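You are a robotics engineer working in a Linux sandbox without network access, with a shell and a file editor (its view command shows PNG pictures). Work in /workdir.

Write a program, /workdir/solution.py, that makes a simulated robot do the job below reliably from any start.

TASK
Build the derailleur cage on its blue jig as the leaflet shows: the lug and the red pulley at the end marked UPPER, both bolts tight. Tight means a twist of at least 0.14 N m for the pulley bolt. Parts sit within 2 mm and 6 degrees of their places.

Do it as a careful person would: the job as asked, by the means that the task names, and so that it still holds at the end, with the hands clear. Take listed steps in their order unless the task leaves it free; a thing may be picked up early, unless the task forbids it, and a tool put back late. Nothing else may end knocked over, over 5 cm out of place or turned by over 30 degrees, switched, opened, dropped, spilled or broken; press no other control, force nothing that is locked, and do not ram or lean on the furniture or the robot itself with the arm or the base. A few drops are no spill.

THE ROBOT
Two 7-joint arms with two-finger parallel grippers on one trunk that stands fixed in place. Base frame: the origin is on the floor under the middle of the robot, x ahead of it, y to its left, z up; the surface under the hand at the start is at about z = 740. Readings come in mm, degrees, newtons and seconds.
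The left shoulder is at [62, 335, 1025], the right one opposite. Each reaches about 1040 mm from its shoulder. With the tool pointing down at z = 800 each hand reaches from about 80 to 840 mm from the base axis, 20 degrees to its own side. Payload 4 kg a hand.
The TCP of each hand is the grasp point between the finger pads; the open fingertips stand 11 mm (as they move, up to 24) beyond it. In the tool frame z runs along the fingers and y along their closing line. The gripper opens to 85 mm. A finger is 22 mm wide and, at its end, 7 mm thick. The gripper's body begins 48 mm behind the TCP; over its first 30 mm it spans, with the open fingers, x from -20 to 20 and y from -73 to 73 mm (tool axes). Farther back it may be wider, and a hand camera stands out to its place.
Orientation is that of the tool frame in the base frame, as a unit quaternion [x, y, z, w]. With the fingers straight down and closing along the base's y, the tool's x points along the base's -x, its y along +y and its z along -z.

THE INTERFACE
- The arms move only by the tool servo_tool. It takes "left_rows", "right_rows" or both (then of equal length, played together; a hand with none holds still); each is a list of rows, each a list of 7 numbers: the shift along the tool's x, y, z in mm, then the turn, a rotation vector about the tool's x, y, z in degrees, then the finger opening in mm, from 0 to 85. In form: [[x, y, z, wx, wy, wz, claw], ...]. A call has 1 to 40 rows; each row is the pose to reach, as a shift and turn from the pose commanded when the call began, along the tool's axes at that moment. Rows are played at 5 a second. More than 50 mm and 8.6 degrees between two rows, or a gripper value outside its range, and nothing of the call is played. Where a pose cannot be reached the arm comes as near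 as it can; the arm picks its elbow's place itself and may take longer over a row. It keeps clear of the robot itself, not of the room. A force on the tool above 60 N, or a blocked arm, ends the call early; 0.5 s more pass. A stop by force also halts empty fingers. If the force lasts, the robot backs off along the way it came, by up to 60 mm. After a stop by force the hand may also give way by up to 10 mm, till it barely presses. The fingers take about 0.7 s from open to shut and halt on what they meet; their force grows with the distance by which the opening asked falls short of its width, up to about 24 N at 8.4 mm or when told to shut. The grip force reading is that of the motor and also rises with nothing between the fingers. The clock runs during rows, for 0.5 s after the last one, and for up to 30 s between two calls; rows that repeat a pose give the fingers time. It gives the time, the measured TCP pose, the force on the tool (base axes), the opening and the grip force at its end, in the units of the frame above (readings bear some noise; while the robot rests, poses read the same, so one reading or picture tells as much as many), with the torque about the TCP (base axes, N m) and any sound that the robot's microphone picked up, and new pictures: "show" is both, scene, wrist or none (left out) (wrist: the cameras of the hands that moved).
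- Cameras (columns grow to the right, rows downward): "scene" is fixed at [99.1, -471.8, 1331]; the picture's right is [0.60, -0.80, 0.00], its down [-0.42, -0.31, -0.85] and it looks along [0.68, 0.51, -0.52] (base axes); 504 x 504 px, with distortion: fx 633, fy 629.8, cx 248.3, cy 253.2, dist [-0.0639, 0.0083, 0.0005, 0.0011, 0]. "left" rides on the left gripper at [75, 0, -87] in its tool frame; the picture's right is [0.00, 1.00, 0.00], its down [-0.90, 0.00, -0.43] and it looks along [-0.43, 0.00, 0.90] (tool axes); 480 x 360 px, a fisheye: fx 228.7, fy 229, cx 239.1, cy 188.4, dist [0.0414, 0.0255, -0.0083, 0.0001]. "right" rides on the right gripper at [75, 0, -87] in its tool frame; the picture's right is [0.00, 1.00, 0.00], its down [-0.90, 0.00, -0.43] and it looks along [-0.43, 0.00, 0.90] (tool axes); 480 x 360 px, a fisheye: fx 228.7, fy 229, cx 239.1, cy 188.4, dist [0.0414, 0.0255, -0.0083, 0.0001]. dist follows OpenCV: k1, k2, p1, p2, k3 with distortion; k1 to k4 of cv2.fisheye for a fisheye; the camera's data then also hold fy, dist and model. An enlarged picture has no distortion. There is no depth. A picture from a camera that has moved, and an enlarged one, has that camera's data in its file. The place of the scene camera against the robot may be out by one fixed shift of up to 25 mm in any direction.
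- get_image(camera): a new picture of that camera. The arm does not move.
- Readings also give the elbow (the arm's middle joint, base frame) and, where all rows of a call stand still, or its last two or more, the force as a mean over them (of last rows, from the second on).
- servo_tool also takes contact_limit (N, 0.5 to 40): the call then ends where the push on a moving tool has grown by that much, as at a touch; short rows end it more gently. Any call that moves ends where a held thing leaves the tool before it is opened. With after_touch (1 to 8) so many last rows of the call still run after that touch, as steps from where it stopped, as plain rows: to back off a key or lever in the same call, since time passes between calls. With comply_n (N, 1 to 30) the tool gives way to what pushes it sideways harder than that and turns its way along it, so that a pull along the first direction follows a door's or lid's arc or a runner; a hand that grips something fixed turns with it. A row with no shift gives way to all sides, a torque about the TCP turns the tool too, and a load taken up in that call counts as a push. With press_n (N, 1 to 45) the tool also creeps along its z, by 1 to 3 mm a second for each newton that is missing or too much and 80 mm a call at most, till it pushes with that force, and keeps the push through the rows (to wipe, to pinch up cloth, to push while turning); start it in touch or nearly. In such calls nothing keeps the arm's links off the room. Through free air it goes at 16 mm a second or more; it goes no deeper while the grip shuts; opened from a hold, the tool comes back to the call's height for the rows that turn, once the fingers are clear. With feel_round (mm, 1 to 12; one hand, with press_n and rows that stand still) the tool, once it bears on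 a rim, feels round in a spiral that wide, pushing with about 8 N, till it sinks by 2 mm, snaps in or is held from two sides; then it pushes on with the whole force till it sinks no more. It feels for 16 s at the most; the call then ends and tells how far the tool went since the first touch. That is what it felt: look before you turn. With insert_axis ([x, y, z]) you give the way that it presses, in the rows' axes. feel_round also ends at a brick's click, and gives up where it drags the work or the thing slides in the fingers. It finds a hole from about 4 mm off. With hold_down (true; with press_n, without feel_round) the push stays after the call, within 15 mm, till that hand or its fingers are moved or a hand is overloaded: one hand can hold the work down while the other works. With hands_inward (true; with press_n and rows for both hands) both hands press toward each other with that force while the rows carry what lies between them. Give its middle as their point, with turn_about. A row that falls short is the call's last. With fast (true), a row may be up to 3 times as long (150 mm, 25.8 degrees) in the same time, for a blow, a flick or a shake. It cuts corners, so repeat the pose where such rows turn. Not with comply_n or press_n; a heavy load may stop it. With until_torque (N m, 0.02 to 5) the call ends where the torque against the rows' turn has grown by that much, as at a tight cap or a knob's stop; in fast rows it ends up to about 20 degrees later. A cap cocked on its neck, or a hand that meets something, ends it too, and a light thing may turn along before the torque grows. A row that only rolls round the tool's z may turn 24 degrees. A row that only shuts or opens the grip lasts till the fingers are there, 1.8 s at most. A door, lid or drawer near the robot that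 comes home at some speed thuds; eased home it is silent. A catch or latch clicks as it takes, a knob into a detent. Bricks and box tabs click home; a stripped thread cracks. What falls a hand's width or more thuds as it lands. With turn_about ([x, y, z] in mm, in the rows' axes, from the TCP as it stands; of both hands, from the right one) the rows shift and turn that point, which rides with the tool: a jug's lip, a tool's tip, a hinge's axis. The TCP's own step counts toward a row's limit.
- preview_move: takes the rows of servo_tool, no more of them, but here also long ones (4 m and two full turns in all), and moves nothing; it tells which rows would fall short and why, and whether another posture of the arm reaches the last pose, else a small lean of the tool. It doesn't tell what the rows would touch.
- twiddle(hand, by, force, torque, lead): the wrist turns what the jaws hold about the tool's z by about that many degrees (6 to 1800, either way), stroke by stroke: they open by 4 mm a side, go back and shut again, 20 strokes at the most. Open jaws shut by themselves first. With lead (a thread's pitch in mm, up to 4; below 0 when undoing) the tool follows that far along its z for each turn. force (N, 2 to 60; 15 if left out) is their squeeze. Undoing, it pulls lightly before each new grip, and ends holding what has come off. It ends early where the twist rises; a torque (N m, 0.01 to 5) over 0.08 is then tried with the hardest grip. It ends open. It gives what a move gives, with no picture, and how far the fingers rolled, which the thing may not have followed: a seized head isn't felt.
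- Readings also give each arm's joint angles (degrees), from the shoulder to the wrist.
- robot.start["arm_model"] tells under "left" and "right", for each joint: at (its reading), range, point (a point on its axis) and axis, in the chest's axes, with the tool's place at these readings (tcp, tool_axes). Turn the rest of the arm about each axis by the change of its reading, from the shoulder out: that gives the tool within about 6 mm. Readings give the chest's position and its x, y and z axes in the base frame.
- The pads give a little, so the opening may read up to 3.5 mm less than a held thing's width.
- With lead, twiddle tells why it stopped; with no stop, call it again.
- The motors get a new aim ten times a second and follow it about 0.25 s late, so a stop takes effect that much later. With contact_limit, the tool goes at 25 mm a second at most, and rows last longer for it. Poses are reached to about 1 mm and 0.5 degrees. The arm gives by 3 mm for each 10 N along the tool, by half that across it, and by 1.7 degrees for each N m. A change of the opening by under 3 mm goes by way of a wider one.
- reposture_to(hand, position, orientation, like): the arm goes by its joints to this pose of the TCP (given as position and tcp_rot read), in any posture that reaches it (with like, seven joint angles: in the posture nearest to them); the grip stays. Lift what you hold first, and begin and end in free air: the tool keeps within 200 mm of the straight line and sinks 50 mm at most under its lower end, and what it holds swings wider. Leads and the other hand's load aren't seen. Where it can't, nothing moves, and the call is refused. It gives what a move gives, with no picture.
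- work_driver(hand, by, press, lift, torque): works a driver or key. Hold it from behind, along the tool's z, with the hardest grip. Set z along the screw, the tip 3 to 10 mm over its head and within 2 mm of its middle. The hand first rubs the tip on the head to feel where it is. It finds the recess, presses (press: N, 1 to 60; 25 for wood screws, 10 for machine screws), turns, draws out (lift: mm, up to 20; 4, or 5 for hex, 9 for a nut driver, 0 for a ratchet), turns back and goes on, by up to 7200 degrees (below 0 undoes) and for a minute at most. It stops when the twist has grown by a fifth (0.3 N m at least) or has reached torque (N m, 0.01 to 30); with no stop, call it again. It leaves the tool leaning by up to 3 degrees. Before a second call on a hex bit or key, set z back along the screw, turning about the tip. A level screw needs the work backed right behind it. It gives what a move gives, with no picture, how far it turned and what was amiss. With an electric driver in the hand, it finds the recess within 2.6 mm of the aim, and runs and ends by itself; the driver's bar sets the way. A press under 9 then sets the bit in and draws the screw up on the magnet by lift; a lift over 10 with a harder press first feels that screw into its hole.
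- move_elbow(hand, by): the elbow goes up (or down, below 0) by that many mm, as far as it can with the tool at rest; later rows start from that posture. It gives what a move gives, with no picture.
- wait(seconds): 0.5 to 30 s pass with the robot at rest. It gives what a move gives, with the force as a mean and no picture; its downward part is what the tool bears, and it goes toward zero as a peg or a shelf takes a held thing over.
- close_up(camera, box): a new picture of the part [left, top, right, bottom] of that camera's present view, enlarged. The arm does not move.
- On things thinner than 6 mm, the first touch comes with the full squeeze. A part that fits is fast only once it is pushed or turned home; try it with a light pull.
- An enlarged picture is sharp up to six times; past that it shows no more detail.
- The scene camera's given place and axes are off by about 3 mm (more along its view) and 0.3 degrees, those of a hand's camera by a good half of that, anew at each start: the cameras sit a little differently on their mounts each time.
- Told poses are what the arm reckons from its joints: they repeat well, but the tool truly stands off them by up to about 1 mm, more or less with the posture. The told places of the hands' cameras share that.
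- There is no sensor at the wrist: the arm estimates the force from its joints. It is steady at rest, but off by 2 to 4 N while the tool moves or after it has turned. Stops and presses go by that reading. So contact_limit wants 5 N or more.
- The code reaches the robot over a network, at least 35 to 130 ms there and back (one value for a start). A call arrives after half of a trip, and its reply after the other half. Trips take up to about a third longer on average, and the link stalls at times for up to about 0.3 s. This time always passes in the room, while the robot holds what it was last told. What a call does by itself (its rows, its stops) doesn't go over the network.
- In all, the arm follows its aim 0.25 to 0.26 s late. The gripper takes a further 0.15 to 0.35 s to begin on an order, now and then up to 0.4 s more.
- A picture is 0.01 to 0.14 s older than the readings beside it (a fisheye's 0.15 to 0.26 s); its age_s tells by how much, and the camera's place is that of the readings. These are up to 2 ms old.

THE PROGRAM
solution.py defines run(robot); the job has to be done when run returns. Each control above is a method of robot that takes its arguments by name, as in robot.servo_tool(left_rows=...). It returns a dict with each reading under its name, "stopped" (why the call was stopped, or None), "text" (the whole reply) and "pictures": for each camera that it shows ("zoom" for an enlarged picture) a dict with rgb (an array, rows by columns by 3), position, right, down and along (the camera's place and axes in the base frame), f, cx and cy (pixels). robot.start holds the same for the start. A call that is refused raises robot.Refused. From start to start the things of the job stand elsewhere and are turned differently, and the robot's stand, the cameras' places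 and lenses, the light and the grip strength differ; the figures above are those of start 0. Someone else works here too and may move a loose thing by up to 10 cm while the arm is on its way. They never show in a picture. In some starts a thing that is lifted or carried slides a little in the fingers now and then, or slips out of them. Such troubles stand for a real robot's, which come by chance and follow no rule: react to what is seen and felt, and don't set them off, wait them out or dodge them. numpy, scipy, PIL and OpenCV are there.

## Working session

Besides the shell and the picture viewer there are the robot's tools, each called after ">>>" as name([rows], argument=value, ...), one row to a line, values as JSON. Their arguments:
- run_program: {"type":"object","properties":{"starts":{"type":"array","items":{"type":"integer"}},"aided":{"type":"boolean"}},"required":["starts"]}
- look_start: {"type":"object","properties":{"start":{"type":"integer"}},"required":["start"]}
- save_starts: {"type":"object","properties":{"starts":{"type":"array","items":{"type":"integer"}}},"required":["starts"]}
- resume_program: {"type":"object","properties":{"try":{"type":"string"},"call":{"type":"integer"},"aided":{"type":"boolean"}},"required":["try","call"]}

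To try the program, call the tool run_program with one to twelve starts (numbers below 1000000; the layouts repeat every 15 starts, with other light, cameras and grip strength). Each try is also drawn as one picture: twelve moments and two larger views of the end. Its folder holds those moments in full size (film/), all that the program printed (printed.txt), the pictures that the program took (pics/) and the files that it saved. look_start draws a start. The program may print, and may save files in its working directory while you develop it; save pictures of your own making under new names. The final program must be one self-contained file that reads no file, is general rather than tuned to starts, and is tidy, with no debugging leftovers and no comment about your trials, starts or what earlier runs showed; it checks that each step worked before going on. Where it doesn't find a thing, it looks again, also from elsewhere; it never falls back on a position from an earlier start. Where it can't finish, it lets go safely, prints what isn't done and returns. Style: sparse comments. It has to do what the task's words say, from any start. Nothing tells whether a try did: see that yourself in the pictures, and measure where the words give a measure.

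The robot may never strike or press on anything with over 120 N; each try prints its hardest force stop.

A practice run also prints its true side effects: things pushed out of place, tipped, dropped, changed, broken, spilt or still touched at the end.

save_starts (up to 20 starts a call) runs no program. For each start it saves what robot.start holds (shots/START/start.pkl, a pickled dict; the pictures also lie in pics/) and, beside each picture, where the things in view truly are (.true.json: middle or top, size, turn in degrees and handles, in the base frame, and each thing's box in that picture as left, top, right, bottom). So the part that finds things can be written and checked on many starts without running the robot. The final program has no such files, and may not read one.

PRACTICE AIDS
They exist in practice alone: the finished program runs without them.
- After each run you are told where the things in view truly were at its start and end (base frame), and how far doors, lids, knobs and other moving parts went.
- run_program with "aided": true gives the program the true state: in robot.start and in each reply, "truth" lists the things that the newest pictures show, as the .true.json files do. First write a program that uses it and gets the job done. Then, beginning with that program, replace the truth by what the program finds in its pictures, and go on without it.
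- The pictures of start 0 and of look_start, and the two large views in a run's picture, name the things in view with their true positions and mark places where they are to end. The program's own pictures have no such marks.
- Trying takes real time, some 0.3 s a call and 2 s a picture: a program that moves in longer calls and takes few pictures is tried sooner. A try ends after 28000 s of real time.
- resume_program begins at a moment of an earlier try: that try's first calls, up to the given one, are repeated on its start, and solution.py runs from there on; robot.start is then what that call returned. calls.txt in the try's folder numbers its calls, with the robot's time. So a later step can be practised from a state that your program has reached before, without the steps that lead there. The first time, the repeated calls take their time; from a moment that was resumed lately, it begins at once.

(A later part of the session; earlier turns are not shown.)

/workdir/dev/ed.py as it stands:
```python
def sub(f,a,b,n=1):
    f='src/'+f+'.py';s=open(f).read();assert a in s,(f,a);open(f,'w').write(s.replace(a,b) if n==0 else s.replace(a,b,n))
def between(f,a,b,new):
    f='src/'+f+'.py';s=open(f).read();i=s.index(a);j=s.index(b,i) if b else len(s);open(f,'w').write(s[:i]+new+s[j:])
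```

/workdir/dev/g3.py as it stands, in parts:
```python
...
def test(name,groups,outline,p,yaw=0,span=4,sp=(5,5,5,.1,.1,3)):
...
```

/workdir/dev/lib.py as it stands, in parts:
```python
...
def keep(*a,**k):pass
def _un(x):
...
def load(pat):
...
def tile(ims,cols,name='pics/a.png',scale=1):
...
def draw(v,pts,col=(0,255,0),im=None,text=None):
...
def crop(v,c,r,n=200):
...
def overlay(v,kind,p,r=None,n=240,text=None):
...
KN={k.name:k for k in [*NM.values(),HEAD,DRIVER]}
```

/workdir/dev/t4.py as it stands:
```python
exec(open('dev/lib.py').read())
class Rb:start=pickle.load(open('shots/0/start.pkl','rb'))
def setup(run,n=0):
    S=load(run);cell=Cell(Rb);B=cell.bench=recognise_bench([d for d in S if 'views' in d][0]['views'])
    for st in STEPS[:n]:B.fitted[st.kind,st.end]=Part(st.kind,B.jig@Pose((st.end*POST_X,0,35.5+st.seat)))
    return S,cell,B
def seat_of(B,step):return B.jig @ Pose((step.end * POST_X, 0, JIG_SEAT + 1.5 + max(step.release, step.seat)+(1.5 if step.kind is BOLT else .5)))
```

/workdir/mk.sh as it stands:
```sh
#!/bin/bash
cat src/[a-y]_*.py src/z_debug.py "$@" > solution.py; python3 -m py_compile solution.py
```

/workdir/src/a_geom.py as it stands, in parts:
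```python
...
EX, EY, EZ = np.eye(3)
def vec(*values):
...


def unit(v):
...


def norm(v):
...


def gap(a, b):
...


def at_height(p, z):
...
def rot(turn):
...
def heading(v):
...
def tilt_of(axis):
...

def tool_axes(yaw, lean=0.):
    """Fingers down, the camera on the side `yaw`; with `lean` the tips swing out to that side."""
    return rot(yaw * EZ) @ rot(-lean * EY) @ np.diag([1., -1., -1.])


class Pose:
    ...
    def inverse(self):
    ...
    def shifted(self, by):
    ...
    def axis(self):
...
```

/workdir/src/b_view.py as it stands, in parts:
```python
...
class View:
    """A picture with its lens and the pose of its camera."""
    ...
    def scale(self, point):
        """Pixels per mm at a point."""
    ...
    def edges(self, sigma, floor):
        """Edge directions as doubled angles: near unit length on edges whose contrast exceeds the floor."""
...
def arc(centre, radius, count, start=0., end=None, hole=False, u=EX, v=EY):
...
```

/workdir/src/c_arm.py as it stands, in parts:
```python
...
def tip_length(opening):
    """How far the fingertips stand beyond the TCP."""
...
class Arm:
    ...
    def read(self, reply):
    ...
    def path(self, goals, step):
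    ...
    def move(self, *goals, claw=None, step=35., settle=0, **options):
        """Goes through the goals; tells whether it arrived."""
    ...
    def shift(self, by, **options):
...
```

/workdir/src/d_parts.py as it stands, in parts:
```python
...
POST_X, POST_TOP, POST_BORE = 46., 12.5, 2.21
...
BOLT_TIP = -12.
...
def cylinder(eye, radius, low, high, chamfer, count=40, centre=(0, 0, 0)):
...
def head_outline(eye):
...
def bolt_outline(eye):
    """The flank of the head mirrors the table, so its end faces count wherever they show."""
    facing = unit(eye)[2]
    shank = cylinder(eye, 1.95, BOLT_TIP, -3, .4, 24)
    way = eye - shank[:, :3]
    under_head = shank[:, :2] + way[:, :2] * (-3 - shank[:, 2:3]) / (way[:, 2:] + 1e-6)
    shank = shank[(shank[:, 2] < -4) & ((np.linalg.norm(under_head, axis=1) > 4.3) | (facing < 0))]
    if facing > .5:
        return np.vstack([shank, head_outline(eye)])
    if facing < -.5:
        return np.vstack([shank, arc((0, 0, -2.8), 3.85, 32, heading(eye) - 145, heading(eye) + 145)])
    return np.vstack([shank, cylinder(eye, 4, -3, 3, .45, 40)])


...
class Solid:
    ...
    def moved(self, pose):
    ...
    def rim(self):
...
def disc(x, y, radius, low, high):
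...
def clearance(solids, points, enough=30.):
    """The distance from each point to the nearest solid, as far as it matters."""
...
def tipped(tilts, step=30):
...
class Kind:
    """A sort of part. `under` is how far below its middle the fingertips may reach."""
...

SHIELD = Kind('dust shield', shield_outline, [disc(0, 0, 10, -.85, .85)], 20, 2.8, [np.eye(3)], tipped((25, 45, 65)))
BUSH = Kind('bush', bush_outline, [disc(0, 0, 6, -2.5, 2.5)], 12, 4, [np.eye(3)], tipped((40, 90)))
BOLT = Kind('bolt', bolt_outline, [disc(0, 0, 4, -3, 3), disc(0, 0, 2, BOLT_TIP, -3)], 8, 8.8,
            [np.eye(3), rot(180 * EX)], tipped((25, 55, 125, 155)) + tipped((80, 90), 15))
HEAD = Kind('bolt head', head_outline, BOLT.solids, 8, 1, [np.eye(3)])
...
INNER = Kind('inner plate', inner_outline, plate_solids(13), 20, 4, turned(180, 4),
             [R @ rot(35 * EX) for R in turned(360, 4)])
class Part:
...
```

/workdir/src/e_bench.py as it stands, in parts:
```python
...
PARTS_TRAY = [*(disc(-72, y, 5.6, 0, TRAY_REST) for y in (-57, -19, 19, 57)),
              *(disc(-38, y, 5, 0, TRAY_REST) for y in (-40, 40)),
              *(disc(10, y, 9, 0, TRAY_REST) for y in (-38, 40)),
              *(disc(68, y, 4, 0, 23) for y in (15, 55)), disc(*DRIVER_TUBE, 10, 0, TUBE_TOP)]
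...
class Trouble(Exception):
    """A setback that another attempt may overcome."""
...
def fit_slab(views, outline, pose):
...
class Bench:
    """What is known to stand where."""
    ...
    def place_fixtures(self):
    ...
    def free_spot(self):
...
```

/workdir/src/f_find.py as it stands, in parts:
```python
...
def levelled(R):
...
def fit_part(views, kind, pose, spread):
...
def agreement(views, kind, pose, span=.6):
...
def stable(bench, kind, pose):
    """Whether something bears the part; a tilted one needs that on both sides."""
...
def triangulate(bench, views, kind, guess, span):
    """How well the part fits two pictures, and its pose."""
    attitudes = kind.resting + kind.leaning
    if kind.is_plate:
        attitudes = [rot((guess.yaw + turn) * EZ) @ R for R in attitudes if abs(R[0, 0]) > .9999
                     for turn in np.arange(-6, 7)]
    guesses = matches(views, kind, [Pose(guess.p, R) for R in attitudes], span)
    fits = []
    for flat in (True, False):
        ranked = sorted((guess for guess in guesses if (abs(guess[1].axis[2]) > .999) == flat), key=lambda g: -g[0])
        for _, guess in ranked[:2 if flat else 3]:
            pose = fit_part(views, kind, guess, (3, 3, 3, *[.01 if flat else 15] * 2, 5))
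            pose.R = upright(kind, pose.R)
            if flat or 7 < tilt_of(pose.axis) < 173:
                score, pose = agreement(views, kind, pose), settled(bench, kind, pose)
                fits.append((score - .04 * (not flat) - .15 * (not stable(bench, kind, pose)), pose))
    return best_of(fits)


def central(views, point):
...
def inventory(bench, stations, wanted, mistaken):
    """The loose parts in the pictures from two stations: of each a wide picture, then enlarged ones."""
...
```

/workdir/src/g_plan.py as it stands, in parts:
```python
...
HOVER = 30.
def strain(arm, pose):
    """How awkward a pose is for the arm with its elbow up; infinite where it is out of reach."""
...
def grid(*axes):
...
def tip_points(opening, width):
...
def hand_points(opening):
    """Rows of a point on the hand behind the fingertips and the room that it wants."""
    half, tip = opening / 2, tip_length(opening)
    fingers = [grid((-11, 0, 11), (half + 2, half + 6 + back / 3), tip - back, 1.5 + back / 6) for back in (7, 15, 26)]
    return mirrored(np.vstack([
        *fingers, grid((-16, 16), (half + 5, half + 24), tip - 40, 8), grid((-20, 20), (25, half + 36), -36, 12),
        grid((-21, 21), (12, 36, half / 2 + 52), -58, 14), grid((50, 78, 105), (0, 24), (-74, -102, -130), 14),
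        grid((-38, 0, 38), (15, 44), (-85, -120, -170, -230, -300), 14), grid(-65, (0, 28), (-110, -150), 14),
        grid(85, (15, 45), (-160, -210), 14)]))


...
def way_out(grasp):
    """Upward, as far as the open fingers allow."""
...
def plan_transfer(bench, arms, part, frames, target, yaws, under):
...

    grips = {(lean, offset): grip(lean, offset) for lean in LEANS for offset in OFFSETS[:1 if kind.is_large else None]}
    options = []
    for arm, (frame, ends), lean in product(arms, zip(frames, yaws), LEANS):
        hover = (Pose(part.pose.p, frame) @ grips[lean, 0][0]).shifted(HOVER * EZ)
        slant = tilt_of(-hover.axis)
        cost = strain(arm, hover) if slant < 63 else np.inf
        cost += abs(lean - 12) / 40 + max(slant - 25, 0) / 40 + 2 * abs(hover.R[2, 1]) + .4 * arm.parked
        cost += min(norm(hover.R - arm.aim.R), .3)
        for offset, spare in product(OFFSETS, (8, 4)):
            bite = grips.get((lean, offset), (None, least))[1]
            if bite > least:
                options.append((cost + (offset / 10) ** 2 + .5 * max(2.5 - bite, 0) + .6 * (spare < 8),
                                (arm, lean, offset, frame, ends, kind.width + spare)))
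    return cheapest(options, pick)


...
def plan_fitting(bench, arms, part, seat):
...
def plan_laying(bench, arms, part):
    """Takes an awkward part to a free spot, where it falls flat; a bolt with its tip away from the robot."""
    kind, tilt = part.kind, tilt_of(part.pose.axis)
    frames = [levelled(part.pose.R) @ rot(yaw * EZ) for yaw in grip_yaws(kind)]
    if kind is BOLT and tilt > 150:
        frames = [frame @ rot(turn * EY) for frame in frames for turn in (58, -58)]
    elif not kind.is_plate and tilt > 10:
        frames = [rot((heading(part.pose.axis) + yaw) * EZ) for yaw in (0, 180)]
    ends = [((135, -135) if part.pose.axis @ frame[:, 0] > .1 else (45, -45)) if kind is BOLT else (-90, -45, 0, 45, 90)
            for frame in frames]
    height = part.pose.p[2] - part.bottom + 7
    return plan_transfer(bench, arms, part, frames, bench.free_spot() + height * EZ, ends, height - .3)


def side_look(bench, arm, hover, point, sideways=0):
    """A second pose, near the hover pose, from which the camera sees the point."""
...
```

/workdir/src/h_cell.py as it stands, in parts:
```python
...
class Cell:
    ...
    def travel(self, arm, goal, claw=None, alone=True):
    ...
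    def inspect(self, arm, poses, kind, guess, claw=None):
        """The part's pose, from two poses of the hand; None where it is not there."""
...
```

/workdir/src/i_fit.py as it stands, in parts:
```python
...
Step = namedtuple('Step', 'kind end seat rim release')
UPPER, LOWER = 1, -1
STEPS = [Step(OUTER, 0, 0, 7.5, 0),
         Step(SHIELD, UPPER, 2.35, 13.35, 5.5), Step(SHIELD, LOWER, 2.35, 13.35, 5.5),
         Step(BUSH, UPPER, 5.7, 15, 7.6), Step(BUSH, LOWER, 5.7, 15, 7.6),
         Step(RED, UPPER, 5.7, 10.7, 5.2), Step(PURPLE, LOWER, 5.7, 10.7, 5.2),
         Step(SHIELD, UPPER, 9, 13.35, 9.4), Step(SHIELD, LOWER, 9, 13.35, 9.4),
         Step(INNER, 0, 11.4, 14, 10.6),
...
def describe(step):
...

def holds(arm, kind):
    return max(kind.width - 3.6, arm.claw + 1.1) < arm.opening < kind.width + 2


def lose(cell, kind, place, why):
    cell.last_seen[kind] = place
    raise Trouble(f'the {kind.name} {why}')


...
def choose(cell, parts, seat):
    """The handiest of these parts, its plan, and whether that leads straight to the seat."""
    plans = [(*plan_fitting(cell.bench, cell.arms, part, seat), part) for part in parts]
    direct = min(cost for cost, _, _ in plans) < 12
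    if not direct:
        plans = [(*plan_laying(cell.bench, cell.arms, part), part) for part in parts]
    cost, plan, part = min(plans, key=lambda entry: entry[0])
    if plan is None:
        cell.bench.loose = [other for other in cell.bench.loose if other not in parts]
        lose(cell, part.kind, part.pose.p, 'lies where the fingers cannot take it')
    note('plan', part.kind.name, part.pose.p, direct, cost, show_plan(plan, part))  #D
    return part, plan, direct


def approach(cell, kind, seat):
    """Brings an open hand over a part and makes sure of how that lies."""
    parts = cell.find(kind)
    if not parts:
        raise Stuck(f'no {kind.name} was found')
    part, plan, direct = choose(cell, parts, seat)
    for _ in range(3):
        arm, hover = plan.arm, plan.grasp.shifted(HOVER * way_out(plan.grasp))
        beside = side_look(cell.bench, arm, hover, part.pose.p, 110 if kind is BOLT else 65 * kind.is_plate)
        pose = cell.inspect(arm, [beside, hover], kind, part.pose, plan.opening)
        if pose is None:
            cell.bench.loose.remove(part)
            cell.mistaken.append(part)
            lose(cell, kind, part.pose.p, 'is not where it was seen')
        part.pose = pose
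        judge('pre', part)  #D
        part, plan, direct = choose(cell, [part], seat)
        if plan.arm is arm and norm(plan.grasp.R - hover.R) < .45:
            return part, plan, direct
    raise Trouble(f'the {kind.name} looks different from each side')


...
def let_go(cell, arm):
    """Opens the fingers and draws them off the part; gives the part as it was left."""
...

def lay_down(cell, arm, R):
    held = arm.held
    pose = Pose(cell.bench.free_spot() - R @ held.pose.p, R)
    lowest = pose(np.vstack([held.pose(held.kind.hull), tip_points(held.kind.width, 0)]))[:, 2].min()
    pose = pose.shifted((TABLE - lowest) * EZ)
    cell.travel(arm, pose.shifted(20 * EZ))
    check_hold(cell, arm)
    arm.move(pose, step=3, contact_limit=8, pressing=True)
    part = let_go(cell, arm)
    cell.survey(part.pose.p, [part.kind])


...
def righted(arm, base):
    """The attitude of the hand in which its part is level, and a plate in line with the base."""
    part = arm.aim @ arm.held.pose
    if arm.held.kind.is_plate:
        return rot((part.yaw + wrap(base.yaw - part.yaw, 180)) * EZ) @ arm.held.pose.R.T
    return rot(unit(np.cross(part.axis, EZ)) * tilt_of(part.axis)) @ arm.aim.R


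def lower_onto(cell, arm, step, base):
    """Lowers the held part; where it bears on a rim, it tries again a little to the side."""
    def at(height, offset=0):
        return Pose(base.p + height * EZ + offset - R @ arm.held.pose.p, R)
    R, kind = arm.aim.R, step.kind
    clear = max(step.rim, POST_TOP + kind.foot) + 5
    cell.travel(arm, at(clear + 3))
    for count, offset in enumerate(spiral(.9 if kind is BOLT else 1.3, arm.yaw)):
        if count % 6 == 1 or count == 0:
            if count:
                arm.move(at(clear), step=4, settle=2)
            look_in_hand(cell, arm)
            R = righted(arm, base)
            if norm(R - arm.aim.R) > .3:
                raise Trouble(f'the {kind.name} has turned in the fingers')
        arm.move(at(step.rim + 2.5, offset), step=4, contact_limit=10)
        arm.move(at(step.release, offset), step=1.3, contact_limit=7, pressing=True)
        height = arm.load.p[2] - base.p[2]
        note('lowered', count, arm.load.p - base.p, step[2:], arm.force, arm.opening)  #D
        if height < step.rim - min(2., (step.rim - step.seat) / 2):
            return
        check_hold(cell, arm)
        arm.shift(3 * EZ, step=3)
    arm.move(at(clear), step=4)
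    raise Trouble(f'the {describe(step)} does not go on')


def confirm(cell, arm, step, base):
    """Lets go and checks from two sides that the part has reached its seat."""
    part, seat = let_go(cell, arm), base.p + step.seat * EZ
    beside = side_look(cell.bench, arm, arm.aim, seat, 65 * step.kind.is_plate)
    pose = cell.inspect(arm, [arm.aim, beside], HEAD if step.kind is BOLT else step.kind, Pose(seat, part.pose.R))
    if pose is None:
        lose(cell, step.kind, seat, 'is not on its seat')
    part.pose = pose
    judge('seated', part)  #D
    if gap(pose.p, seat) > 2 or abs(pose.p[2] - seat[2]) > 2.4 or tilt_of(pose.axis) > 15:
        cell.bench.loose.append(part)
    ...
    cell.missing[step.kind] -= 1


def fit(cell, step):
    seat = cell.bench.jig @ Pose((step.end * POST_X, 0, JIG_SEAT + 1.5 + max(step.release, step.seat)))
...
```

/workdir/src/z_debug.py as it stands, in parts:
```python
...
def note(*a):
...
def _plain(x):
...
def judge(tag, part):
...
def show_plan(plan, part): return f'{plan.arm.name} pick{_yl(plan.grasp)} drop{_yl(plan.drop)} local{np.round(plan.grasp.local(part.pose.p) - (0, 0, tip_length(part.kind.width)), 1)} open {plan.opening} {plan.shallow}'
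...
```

View /workdir/pics/a.png

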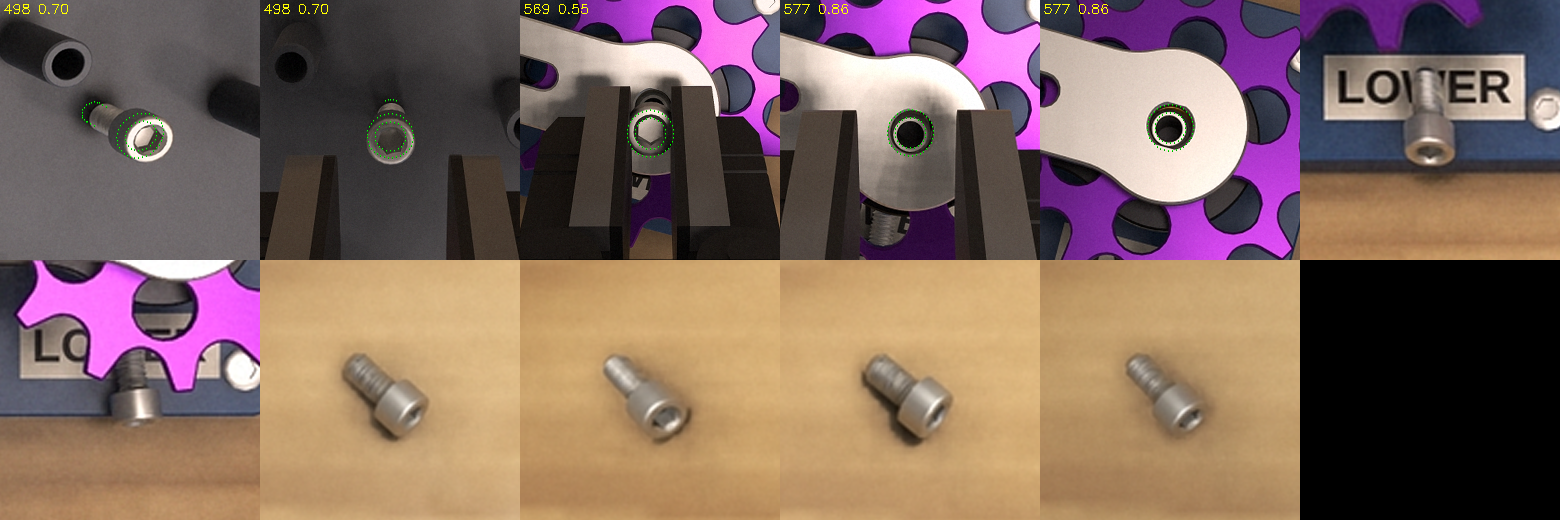

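```bash
cd /workdir; cat > dev/t9.py <<'EOF'
exec(open('dev/t4.py').read())
ims=[]
S,cell,B=setup('035_start9',11)
print(B.parts_tray.p,B.parts_tray.yaw)
sv=[d for d in S if d['tag']=='survey'][1]
B.parts_tray=fit_slab([s[0] for s in sv['stations']],tray_outline,B.parts_tray);B.place_fixtures()
print(B.parts_tray.p,B.parts_tray.yaw)
pts=np.vstack([s.moved(B.parts_tray).rim() for s in PARTS_TRAY])
for d in S:
    if d['n'] in (498,534) and 'fit' in d:
        for v in d['views']: ims.append(draw(crop(v,d['fit'].p,30,390),pts))
for st in sv['stations']:
    ims.append(draw(crop(st[0],B.parts_tray.p,120,390),pts))
    p=vec(758,-219,755);ims.append(draw(crop(central(st[1:],p),p,40,390),pts))
tile(ims,4)
part=Part(BOLT,Pose((758.5,-219,760)))
c,plan=plan_fitting(B,cell.arms,part,seat_of(B,STEPS[11]));print(c,show_plan(plan,part))
print(clearance(B.fixed,plan.grasp(tip_points(16,8))).min(),clearance(B.fixed,plan.grasp(hand_points(16)[:,:3])).min())
EOF
python3 dev/t9.py
```

```text
[ 698.75 -253.79  740.  ] -0.09923790385123256
[ 700.43 -255.19  740.  ] -0.41627426352840785
0.6441808182803724 right pick(15, 15) drop(15, 15) local[ 4. -0. -5.] open 16 False
2.671885803218764 3.6035232745031975
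```

View /workdir/pics/a.png

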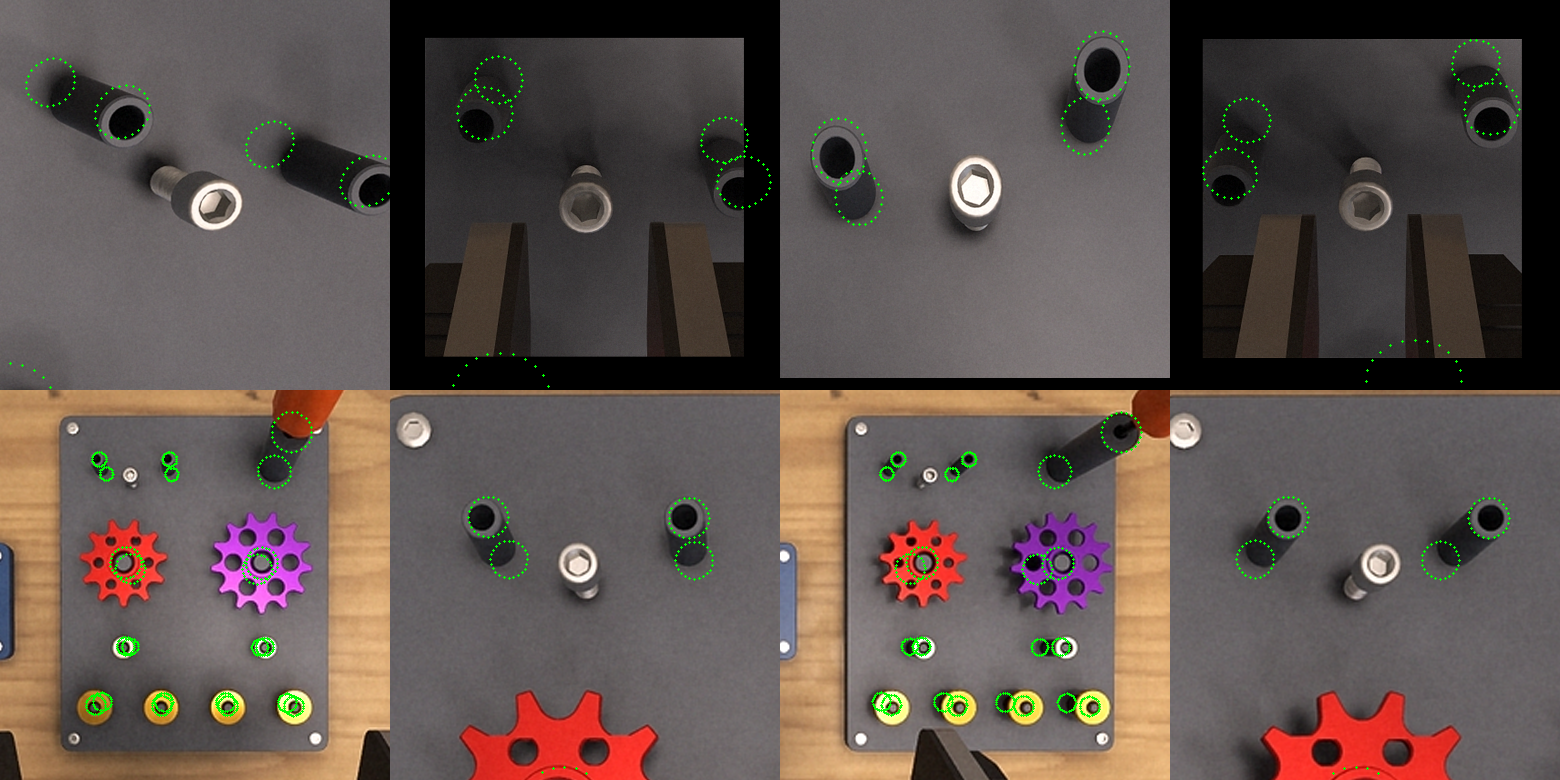

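```bash
cd /workdir; cat > dev/t9.py <<'EOF'
exec(open('dev/t4.py').read())
ims=[];i2=[]
for run,ns,p,yaw in (('035_start0',(332,354),vec(542.2,-15.5,744),-147),('035_start9',range(578,610),vec(654.7,-118.3,751),-163)):
  S,cell,B=setup(run,11)
  for d in S:
    if d['tag']=='survey' and d['n'] in ns:
        vs=[central(st[1:],p) for st in d['stations']]
        s,pose=triangulate(B,vs,BOLT,Pose(p),4)
        t=fit_part(vs,BOLT,Pose(p,rot(yaw*EZ)@rot(85*EY)),(3,3,3,15,15,15))
        print(s,pose.p,tilt_of(pose.axis),heading(pose.axis),'|',agreement(vs,BOLT,t),t.p,tilt_of(t.axis),heading(t.axis),[v.scale(p) for v in vs])
        for v in vs:
            ims.append(overlay(v,BOLT,pose,r=14,n=260));i2.append(overlay(v,BOLT,t,r=14,n=260))
tile(ims+i2,len(ims))
EOF
python3 dev/t9.py
```

```text
0.3890694769871292 [543.14 -14.88 744.39] 81.64267810015643 -134.79893108157992 | 0.4094648859383717 [542.57 -15.35 743.8 ] 74.79954694414958 -139.72970532951965 [np.float64(2.9100192732785146), np.float64(2.710086315277615)]
0.4355695146528548 [542.17 -15.12 744.27] 84.39178964400686 -132.10725278597306 | 0.32546522169695463 [542.03 -15.41 744.93] 75.9560997711062 -147.69129387409552 [np.float64(2.6853903959784833), np.float64(2.929772582076827)]
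0.28281124923127654 [ 657.47 -117.68  750.51] 152.25945215655446 -3.800202373402209 | 0.14640080447777798 [ 655.23 -118.56  750.85] 80.58624404978994 -158.94981062089744 [np.float64(2.7468298823332367), np.float64(2.9935487500845537)]
```

View /workdir/pics/a.png

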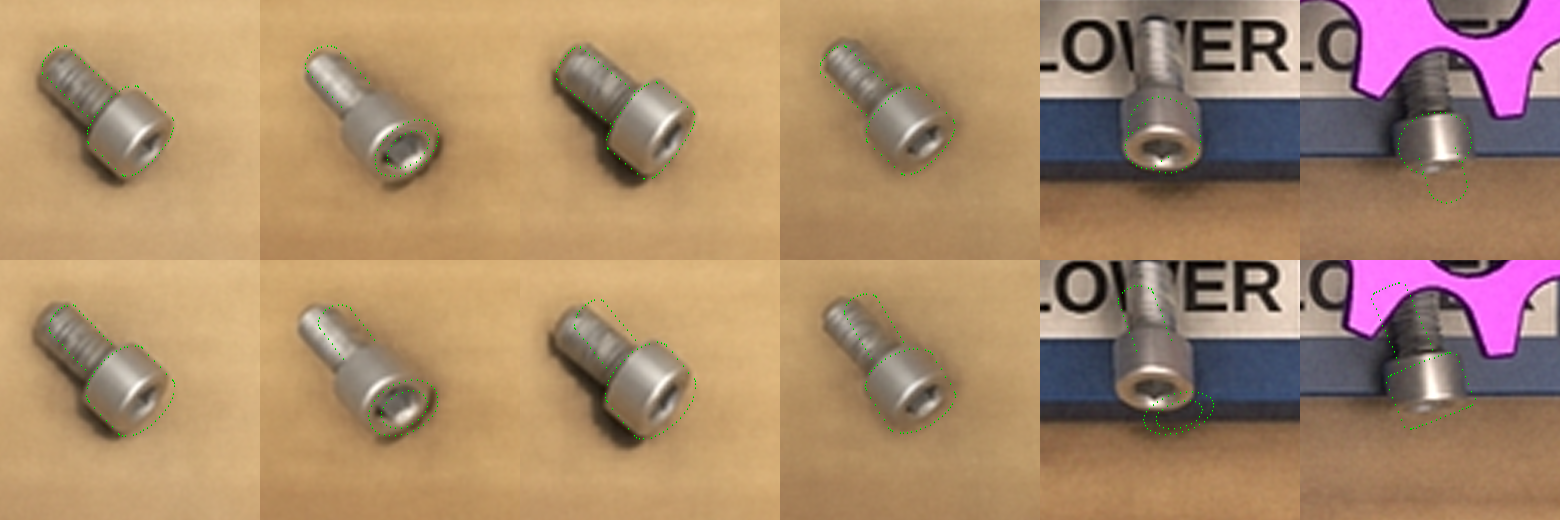

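```bash
cd /workdir; cat > dev/mkset.py <<'EOF'
exec(open('dev/t4.py').read())
import re
# collects cropped inspect/hand views with truth into dev/set.pkl
out=pickle.load(open('dev/set.pkl','rb')) if os.path.exists('dev/set.pkl') else []
done={d['run'] for d in out}
for r in sorted(glob.glob('runs/'+sys.argv[1])):
    run=r.split('/')[1]
    if run in done or not os.path.exists(r+'/keep.pkl'):continue
    S,cell,B=setup(run);T={}
    for l in open(r+'/printed.txt'):
        m=re.match(r'\[(\d+)\]\s+T (\w+) .*?\[(.*?)\] err.*tilt \d+ (\d+)',l)
        if m:T[int(m[1])]=(m[2],vec(*eval(m[3])),int(m[4]))
    for d in S:
        if d['tag'] in('inspect','hand'):
            out.append(dict(run=run,n=d['n'],tag=d['tag'],kind=d['kind'],score=d['score'],truth=T.get(d['n']),frames=_plain([B.jig,B.plate_tray,B.parts_tray]),guess=_plain(d['guess']),fit=_plain(d['fit']),
                views=[(cv2.imencode('.png',v.rgb)[1],_plain(View.__new__(View)) and ('View',{k:_plain(x) for k,x in v.__dict__.items() if k not in('rgb','_cache')})) for v in d['views']]))
pickle.dump(out,open('dev/set.pkl','wb'));print(len(out))
EOF
cat >> dev/lib.py <<'EOF'
def cases(test):
    for d in pickle.load(open('/workdir/dev/set.pkl','rb')):
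        if test(d):
            vs=[]
            for png,v in d['views']:v=_un(v);v.rgb=cv2.imdecode(png,1);vs.append(v)
            yield dict(d,views=vs,guess=_un(d['guess']),fit=_un(d['fit']),bench=Bench(*_un(d['frames']),[]))
EOF
python3 dev/mkset.py '03[15]_*'; ls -la dev/set.pkl
cat > dev/t10.py <<'EOF'
exec(open('dev/t4.py').read())
C=list(cases(lambda d:d['kind']=='bolt' and d['tag']=='inspect'))[:18]
S,cell,B=setup('035_start0',11)
for d in S:
    if d['tag']=='survey' and d['n'] in (332,354):
        p=vec(542.2,-15.5,744);C.append(dict(views=[central(st[1:],p) for st in d['stations']],bench=B,guess=Pose(p)))
del S
def mk(r,ch,mode):
  def f(eye):
    facing = unit(eye)[2]
    shank = cylinder(eye, r, BOLT_TIP, -3, ch, 24)
    way = eye - shank[:, :3]
    under_head = shank[:, :2] + way[:, :2] * (-3 - shank[:, 2:3]) / (way[:, 2:] + 1e-6)
    shank = shank[(shank[:, 2] < -4) & ((np.linalg.norm(under_head, axis=1) > 4.3) | (facing < 0))]
    if facing > .5+.25*(mode>0):
        return np.vstack([shank, head_outline(eye)])
    if facing < -.5:
        return np.vstack([shank, arc((0, 0, -2.8), 3.85, 32, heading(eye) - 145, heading(eye) + 145)])
    return np.vstack([shank, cylinder(eye, 4+.2*(mode==2), -3, 3, .45, 40)])
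  return f
for a in ((1.95,.4,0),(2.2,.4,1),(2.45,.6,1),(2.45,.6,2)):
    BOLT.outline=mk(*a)
    R=[triangulate(c['bench'],c['views'],BOLT,c['guess'],7) for c in C]
    print(a,' '.join(f'{s*100:.0f}/{tilt_of(p.axis):.0f}' for s,p in R))
EOF
python3 dev/t10.py
```

```text
499
-rw-r--r-- 1 agent agent 249218419 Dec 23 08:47 dev/set.pkl
(1.95, 0.4, 0) 63/0 34/180 35/180 36/180 33/162 73/0 80/0 64/0 54/180 83/0 69/25 70/0 86/0 64/0 81/0 60/0 70/0 75/0 39/82 43/85
(2.2, 0.4, 1) 67/0 38/180 38/180 41/180 37/180 75/0 82/0 68/0 54/180 83/0 72/24 70/0 86/0 65/0 82/0 63/0 75/0 79/0 37/89 45/80
(2.45, 0.6, 1) 66/0 44/180 40/180 46/180 34/180 76/0 81/0 68/0 61/180 81/0 74/24 70/0 84/0 68/0 84/0 65/0 75/0 82/0 41/83 47/79
(2.45, 0.6, 2) 66/0 47/180 40/180 48/180 38/180 76/0 81/0 68/0 61/180 81/0 60/24 70/0 84/0 68/0 84/0 65/0 75/0 82/0 41/85 47/79
```

```bash
cd /workdir; cat > /tmp/p.py <<'EOF'
exec(open('dev/ed.py').read())
sub('d_parts','cylinder(eye, 1.95, BOLT_TIP, -3, .4, 24)','cylinder(eye, 2.45, BOLT_TIP, -3, .6, 24)')
sub('d_parts','if facing > .5:','if facing > .75:')
EOF
python3 /tmp/p.py; cat > dev/t10.py <<'EOF'
exec(open('dev/t4.py').read())
C=list(cases(lambda d:d['kind']=='bolt' and d['tag']=='inspect'))[1:3]
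S,cell,B=setup('035_start0',11)
for d in S:
    if d['tag']=='survey' and d['n'] in (332,354):
        p=vec(542.2,-15.5,744);C.append(dict(views=[central(st[1:],p) for st in d['stations']],bench=B,guess=Pose(p)))
del S
a=[];b=[]
for c in C[1:]:
    s,p=triangulate(c['bench'],c['views'],BOLT,c['guess'],7)
    for v in c['views']:
        a.append(overlay(v,BOLT,p,r=12,n=260))
        f=v.edges(float(max(round(.22*v.scale(p.p)),1)),3.5);w=View.__new__(View);w.__dict__.update(v.__dict__)
        w.rgb=cv2.cvtColor(np.dstack([(np.arctan2(f[...,1],f[...,0])/np.pi+1)*90,f[...,0]*0+200,np.linalg.norm(f,axis=2)*255]).astype(np.uint8),cv2.COLOR_HSV2RGB)
        b.append(crop(w,p.p,12,260).rgb)
tile(a+b,6)
for fl in (3.5,2,1.2):
    BOLT.contrast=fl;print(fl,[round(triangulate(c['bench'],c['views'],BOLT,c['guess'],7)[0],2) for c in C])
EOF
python3 dev/t10.py
```

```text
3.5 [0.44, 0.4, 0.41, 0.47]
2 [0.47, 0.43, 0.44, 0.51]
1.2 [0.48, 0.44, 0.45, 0.52]
```

View /workdir/pics/a.png

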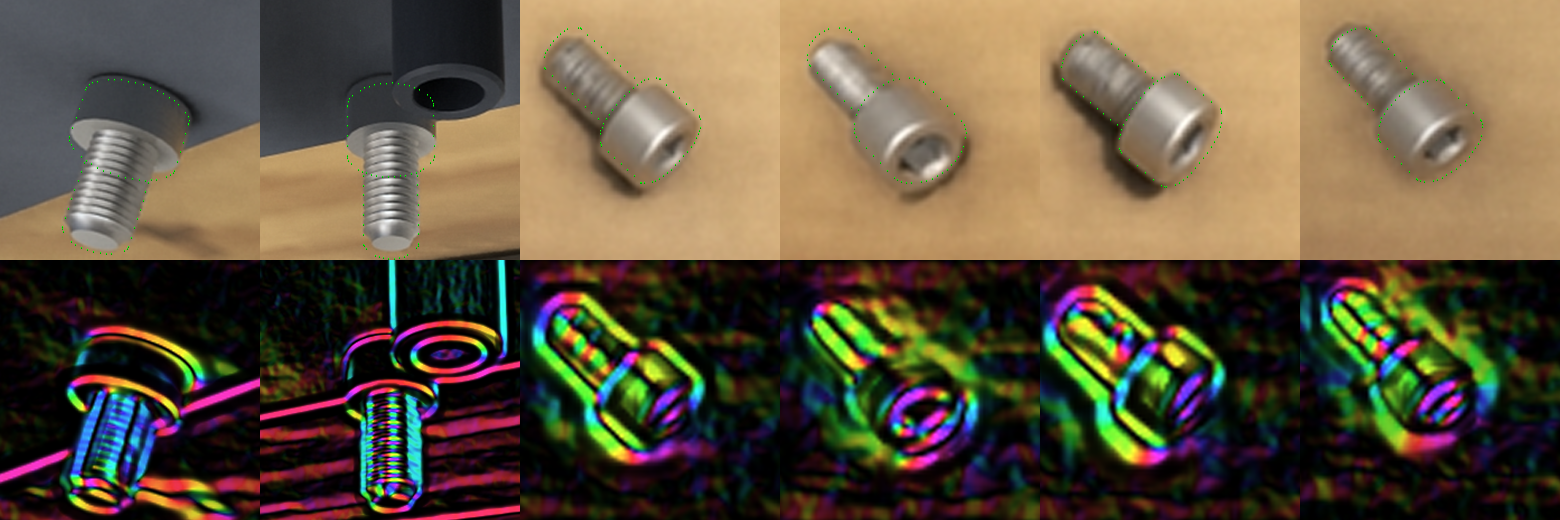

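```bash
cd /workdir; cp -r src /tmp/src_035; cat > /tmp/p.py <<'EOF'
exec(open('dev/ed.py').read())
sub('d_parts','BOLT_TIP, -3, .6, 24)','BOLT_TIP, -3, .8, 24)')
sub('d_parts','arc((0, 0, -2.8), 3.85, 32','arc((0, 0, -2.8), 4.05, 32')
sub('d_parts','tipped((25, 45, 65)))','tipped((25, 45, 65)) + tipped((88,), 10))')
sub('d_parts',"SHIELD = Kind('dust shield', shield_outline, [disc(0, 0, 10, -.85, .85)], 20, 2.8, [np.eye(3)], ","SHIELD = Kind('dust shield', shield_outline, [disc(0, 0, 10, -.85, .85)], 20, 2.8, [np.eye(3)],\n              ")
sub('f_find','''                fits.append((score - .04 * (not flat) - .15 * (not stable(bench, kind, pose)), pose))
''','''                faint = kind is BOLT and (70 < tilt_of(pose.axis) < 100 or pose.axis[2] < -.99)
                fits.append((score - .04 * (not flat) + (.16 * faint if stable(bench, kind, pose) else -.15), pose))
''')
sub('g_plan','''    fingers = [grid((-11, 0, 11), (half + 2, half + 6 + back / 3), tip - back, 1.5 + back / 6) for back in (7, 15, 26)]
''','''    fingers = [grid(across, half + out, tip - back, 1.5 + back / 6) for back in (5.5, 10, 16, 26)
               for across, out in (((-11, 11), vec(2, 7)), ((-7, 0, 7), 10 + back / 4))]
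''')
sub('g_plan','''        cost += min(norm(hover.R - arm.aim.R), .3)
''','''        cost += min(norm(hover.R - arm.aim.R) + gap(hover.p, arm.aim.p) / 100, .7)
''')
sub('g_plan','''(offset / 10) ** 2 + .5 * max(2.5 - bite, 0) + .6''','''(offset / 10) ** 2 + min(max(2.5 - bite, 0), 1.4) + .6''')
sub('g_plan','''    elif not kind.is_plate and tilt > 10:
        frames = [rot((heading(part.pose.axis) + yaw) * EZ) for yaw in (0, 180)]
''','''    elif not kind.is_plate and tilt > 10:
        turn = 0 if kind is BOLT else max(tilt - 35, 0)
        frames = [rot(heading(part.pose.axis) * EZ) @ rot(turn * EY) @ rot(yaw * EZ) for yaw in (0, 180)]
''')
between('i_fit','def holds','def lose','''def by_faces(arm, kind):
    """A leaning plate is squeezed upright and ends flat between the pads."""
    return kind is INNER and 1.6 < arm.opening < 4.5


def holds(arm, kind):
    return max(kind.width - 3.6, arm.claw + 1.1) < arm.opening < kind.width + 2 or by_faces(arm, kind)


''')
sub('i_fit','''            return part, plan, direct
    raise Trouble(f'the {kind.name} looks different from each side')
''','''            return part, plan, direct
    cell.travel(plan.arm, plan.grasp.shifted(HOVER * way_out(plan.grasp)), plan.opening)
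    return part, plan, direct
''')
sub('i_fit','''    cell.bench.loose.remove(part)
    cell.last_seen[kind] = part.pose.p
''','''    if by_faces(arm, kind):
        held = arm.pose.inverse() @ Pose(at_height(part.pose.p, part.bottom + 13), tipping(part.pose, 90) @ part.pose.R)
    cell.bench.loose.remove(part)
    cell.last_seen[kind] = part.pose.p
''')
sub('a_geom','''def tool_axes''','''def tipping(pose, tilt):
    """The turn that brings a pose's axis to this tilt."""
    return rot(unit(np.cross(pose.axis, EZ)) * (tilt_of(pose.axis) - tilt))


def tool_axes''')
sub('i_fit','rot(unit(np.cross(part.axis, EZ)) * tilt_of(part.axis)) @ arm.aim.R','tipping(part, 0) @ arm.aim.R')
between('i_fit','def lay_down','    lowest =','''def lay_down(cell, arm, R):
    held, spot = arm.held, cell.bench.free_spot()
    if by_faces(arm, held.kind):
        rolled = [tipping(Pose(R=R) @ held.pose, 55) @ R for R in (tool_axes(yaw, 10) for yaw in range(-90, 91, 30))]
        R = min(rolled, key=lambda R: strain(arm, Pose(spot + HOVER * EZ, R)))
    pose = Pose(spot - R @ held.pose.p, R)
''')
sub('i_fit','''            if not direct:
''','''            if not direct or by_faces(plan.arm, part.kind):
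''')
sub('i_fit','''                raise Trouble(f'the {kind.name} has turned in the fingers')
''','''                raise Trouble(f'the {kind.name} has turned in the fingers')
            if kind is BOLT:
                gauge_bolt(arm, at(clear, -7 * step.end * base.R[:, 0]), base.p[2] + PLATE_TOP)
''')
sub('i_fit','''def lower_onto''','''def gauge_bolt(arm, over, plate_top):
    """Touches the plate with the bolt's tip to learn how far that stands out of the fingers."""
    arm.move(over, step=5)
    if not arm.shift(-15 * EZ, step=1, contact_limit=6, pressing=True):
        arm.held.pose.p += (plate_top - arm.load(BOLT_TIP * EZ)[2]) * arm.pose.R[2]
        note('gauged', arm.held.pose.p, arm.force)  #D
    arm.shift(6 * EZ, step=3)


def lower_onto''')
sub('i_fit','UPPER, LOWER = 1, -1','UPPER, LOWER, PLATE_TOP = 1, -1, 12.9')
between('i_fit','def confirm','def fit(','''def tamp(arm, hover, top, opening):
    """Presses a part down with a fingertip on each side of its post."""
    corner = hover((8 * np.clip(10 * -hover.R[2, 0], -1, 1), 0, tip_length(opening)))
    arm.move(hover.shifted(top + 14 * EZ - corner), claw=opening, step=5, settle=2)
    arm.move(hover.shifted(top - 3 * EZ - corner), step=2, contact_limit=10, pressing=True)
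    arm.shift(18 * EZ, step=6)


def confirm(cell, arm, step, base):
    """Lets go and checks from two sides that the part has reached its seat."""
    part, kind, seat = let_go(cell, arm), step.kind, base.p + step.seat * EZ
    looks = [side_look(cell.bench, arm, arm.aim, seat, 65 * kind.is_plate), arm.aim]
    for tamped in (False, True):
        part.pose = cell.inspect(arm, looks, HEAD if kind is BOLT else kind, Pose(seat, part.pose.R), kind.width + 5)
        if part.pose is None or part.pose.p[2] < seat[2] - 5:
            lose(cell, kind, seat, 'is not on its seat')
        judge('seated', part)  #D
        off, high, tilt = gap(part.pose.p, seat), part.pose.p[2] - seat[2], tilt_of(part.pose.axis)
        if off < 2.5 and high < 3.9 and tilt < 12:
            cell.bench.fitted[kind, step.end] = Part(kind, Pose(seat, levelled(part.pose.R)))
            cell.missing[kind] -= 1
            return
        if tamped or kind is BOLT or off > 2 + tilt / 10:
            break
        tamp(arm, looks[1], seat + kind.foot * EZ, min(kind.width - 4, 11))
    cell.bench.loose.append(part)
    raise Trouble(f'the {describe(step)} does not sit right')


''')
EOF
python3 /tmp/p.py; ./mk.sh dev/none.py
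cat > dev/t11.py <<'EOF'
exec(open('dev/t4.py').read())
import time
# plans for all parts as surveyed
for run in sys.argv[1:]:
    S,cell,B=setup(run,0);sv=[d for d in S if d['tag']=='survey'][:2];del S
    note_=note;note=lambda *a:0
    for d,t in zip(sv,('plate_tray','parts_tray')):
        B.loose+=inventory(B,d['stations'],{KN[k]:cell.missing[KN[k]] for k in d['kinds']},[])
        setattr(B,t,fit_slab([s[0] for s in d['stations']],tray_outline,getattr(B,t)))
    B.place_fixtures();print('##',run,B.parts_tray.p,len(B.loose))
    for st in STEPS:
        ps=[p for p in B.loose if p.kind is st.kind];t=time.time()
        if ps:
            try:
                part,plan,direct=choose(cell,ps,seat_of(B,st));B.loose.remove(part)
                c=(plan_fitting(B,cell.arms,part,seat_of(B,st)) if direct else plan_laying(B,cell.arms,part))[0]
                if c>2.2 or not direct or os.environ.get('V'):print(st.kind.name,part.pose.p,round(tilt_of(part.pose.axis)),direct,round(c,1),show_plan(plan,part),round(time.time()-t))
            except Trouble as e:print(e,[p.pose.p for p in ps])
        else:print('none',st.kind.name)
        B.fitted[st.kind,st.end]=Part(st.kind,B.jig@Pose((st.end*POST_X,0,35.5+st.seat)))
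EOF
(python3 dev/t11.py 035_start{0,2,4,6} > /tmp/a.txt & python3 dev/t11.py 035_start{8,9,11,13} > /tmp/b.txt; wait; cat /tmp/a.txt /tmp/b.txt)
```

```text
## 035_start0 [ 698.37 -203.25  740.  ] 11
none bolt
## 035_start2 [ 599.34 -204.25  740.  ] 12
inner plate [667.41 164.25 756.6 ] 34 False 1.1 left pick(-90, 10) drop(-45, 10) local[-0.  0. -6.] open 28 False 0
## 035_start4 [ 648.81 -155.41  740.  ] 12
dust shield [ 582.37 -246.83  740.85] 0 True 3.9 right pick(75, -10) drop(-15, -10) local[ 9.2 -0.  -0.1] open 28 True 6
## 035_start6 [ 648.71 -204.03  740.  ] 12
dust shield [ 579.33 -271.8   755.71] 46 True 4.4 right pick(-89, 12) drop(-60, 58) local[-9.2 -0.  -2.4] open 28 False 3
## 035_start8 [ 698.38 -152.99  740.  ] 12
the dust shield lies where the fingers cannot take it [array([ 642.42, -131.45,  748.96])]
bolt [ 775.41 -150.81  760.  ] 0 True 2.2 left pick(-30, 30) drop(-15, 30) local[-4. -0. -5.] open 16 False 3
## 035_start9 [ 700.43 -255.19  740.  ] 12
inner plate [736.83 113.03 761.5 ] 0 True 3.3 left pick(-92, 20) drop(-90, 20) local[-0.   0.  -0.3] open 28 False 0
## 035_start11 [ 649.64 -155.91  740.  ] 12
bush [ 710.06 -160.01  750.5 ] 0 True 3.5 right pick(105, -10) drop(-30, -10) local[ 4.  0. -1.] open 20 True 12
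## 035_start13 [ 698.7  -105.66  740.  ] 12
inner plate [720.93 265.05 757.93] 42 False 1.3 left pick(-90, 10) drop(-45, 10) local[ 0.  0. -6.] open 28 False 0
```

```bash
cd /workdir; ls shots shots/0/pics; python3 - <<'EOF'
import json,glob
for s in range(15):
    T={}
    for f in glob.glob(f'shots/{s}/pics/*.true.json'):
        j=json.load(open(f));j=j if isinstance(j,list) else j.get('things',j)
        for t in j:T[t['name'],tuple(map(round,t['centre']))]=t
    print(s,[(k[0][:9],k[1],t['tilt']) for k,t in sorted(T.items()) if k[0] in('inner cage plate','pulley bolt') or k[0] in ('dust shield','pulley bush') and k[1][2]<760])
EOF
```

```text
shots:
0
1
10
11
12
13
14
2
3
4
5
6
7
8
9

shots/0/pics:
000_left.json
000_left.png
000_left.true.json
000_right.json
000_right.png
000_right.true.json
000_scene.json
000_scene.png
000_scene.true.json
0 [('inner cag', (739, 167, 761), 0), ('pulley bo', (808, -134, 747), 0), ('pulley bu', (662, -192, 750), 0)]
1 [('dust shie', (527, -225, 755), 39), ('inner cag', (619, 219, 756), 33), ('pulley bo', (745, -89, 747), 0), ('pulley bo', (764, -131, 747), 0)]
2 [('inner cag', (668, 163, 756), 33), ('pulley bo', (718, -55, 747), 0), ('pulley bu', (562, -177, 750), 0)]
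3 [('inner cag', (730, 314, 761), 0), ('pulley bo', (840, 62, 747), 0)]
4 [('dust shie', (582, -246, 741), 0), ('inner cag', (688, 215, 761), 0), ('pulley bo', (774, -109, 747), 0), ('pulley bo', (783, -42, 747), 0), ('pulley bu', (604, -172, 750), 180), ('pulley bu', (610, -137, 750), 180)]
5 [('dust shie', (607, -218, 749), 0), ('inner cag', (709, 219, 761), 0), ('pulley bo', (809, -121, 747), 0), ('pulley bu', (608, -161, 750), 0), ('pulley bu', (611, -127, 750), 0)]
6 [('dust shie', (579, -273, 756), 47), ('inner cag', (690, 167, 761), 0), ('pulley bo', (734, -80, 747), 0), ('pulley bo', (801, -179, 747), 0)]
7 [('inner cag', (693, 215, 761), 0), ('pulley bo', (678, -60, 747), 0), ('pulley bo', (806, -116, 747), 0), ('pulley bu', (711, -111, 750), 0)]
8 [('dust shie', (643, -132, 749), 0), ('inner cag', (743, 215, 761), 0), ('pulley bo', (756, -108, 755), 0), ('pulley bo', (775, -152, 755), 0), ('pulley bu', (659, -100, 750), 0)]
9 [('inner cag', (738, 114, 761), 0), ('pulley bo', (757, -91, 747), 0), ('pulley bo', (758, -219, 755), 0)]
10 [('inner cag', (698, 314, 761), 0), ('pulley bo', (740, 66, 747), 0), ('pulley bo', (759, -34, 747), 0)]
11 [('inner cag', (679, 216, 761), 0), ('pulley bo', (725, -73, 747), 25), ('pulley bo', (798, -165, 747), 0), ('pulley bu', (609, -130, 750), 0), ('pulley bu', (709, -159, 750), 0)]
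12 [('inner cag', (749, 215, 761), 0), ('pulley bo', (809, -24, 747), 0), ('pulley bo', (851, -116, 747), 0)]
13 [('inner cag', (721, 266, 757), 39), ('pulley bo', (759, 62, 747), 0), ('pulley bo', (766, -2, 747), 0)]
14 [('inner cag', (719, 169, 756), 33), ('pulley bo', (847, -60, 747), 0)]
```

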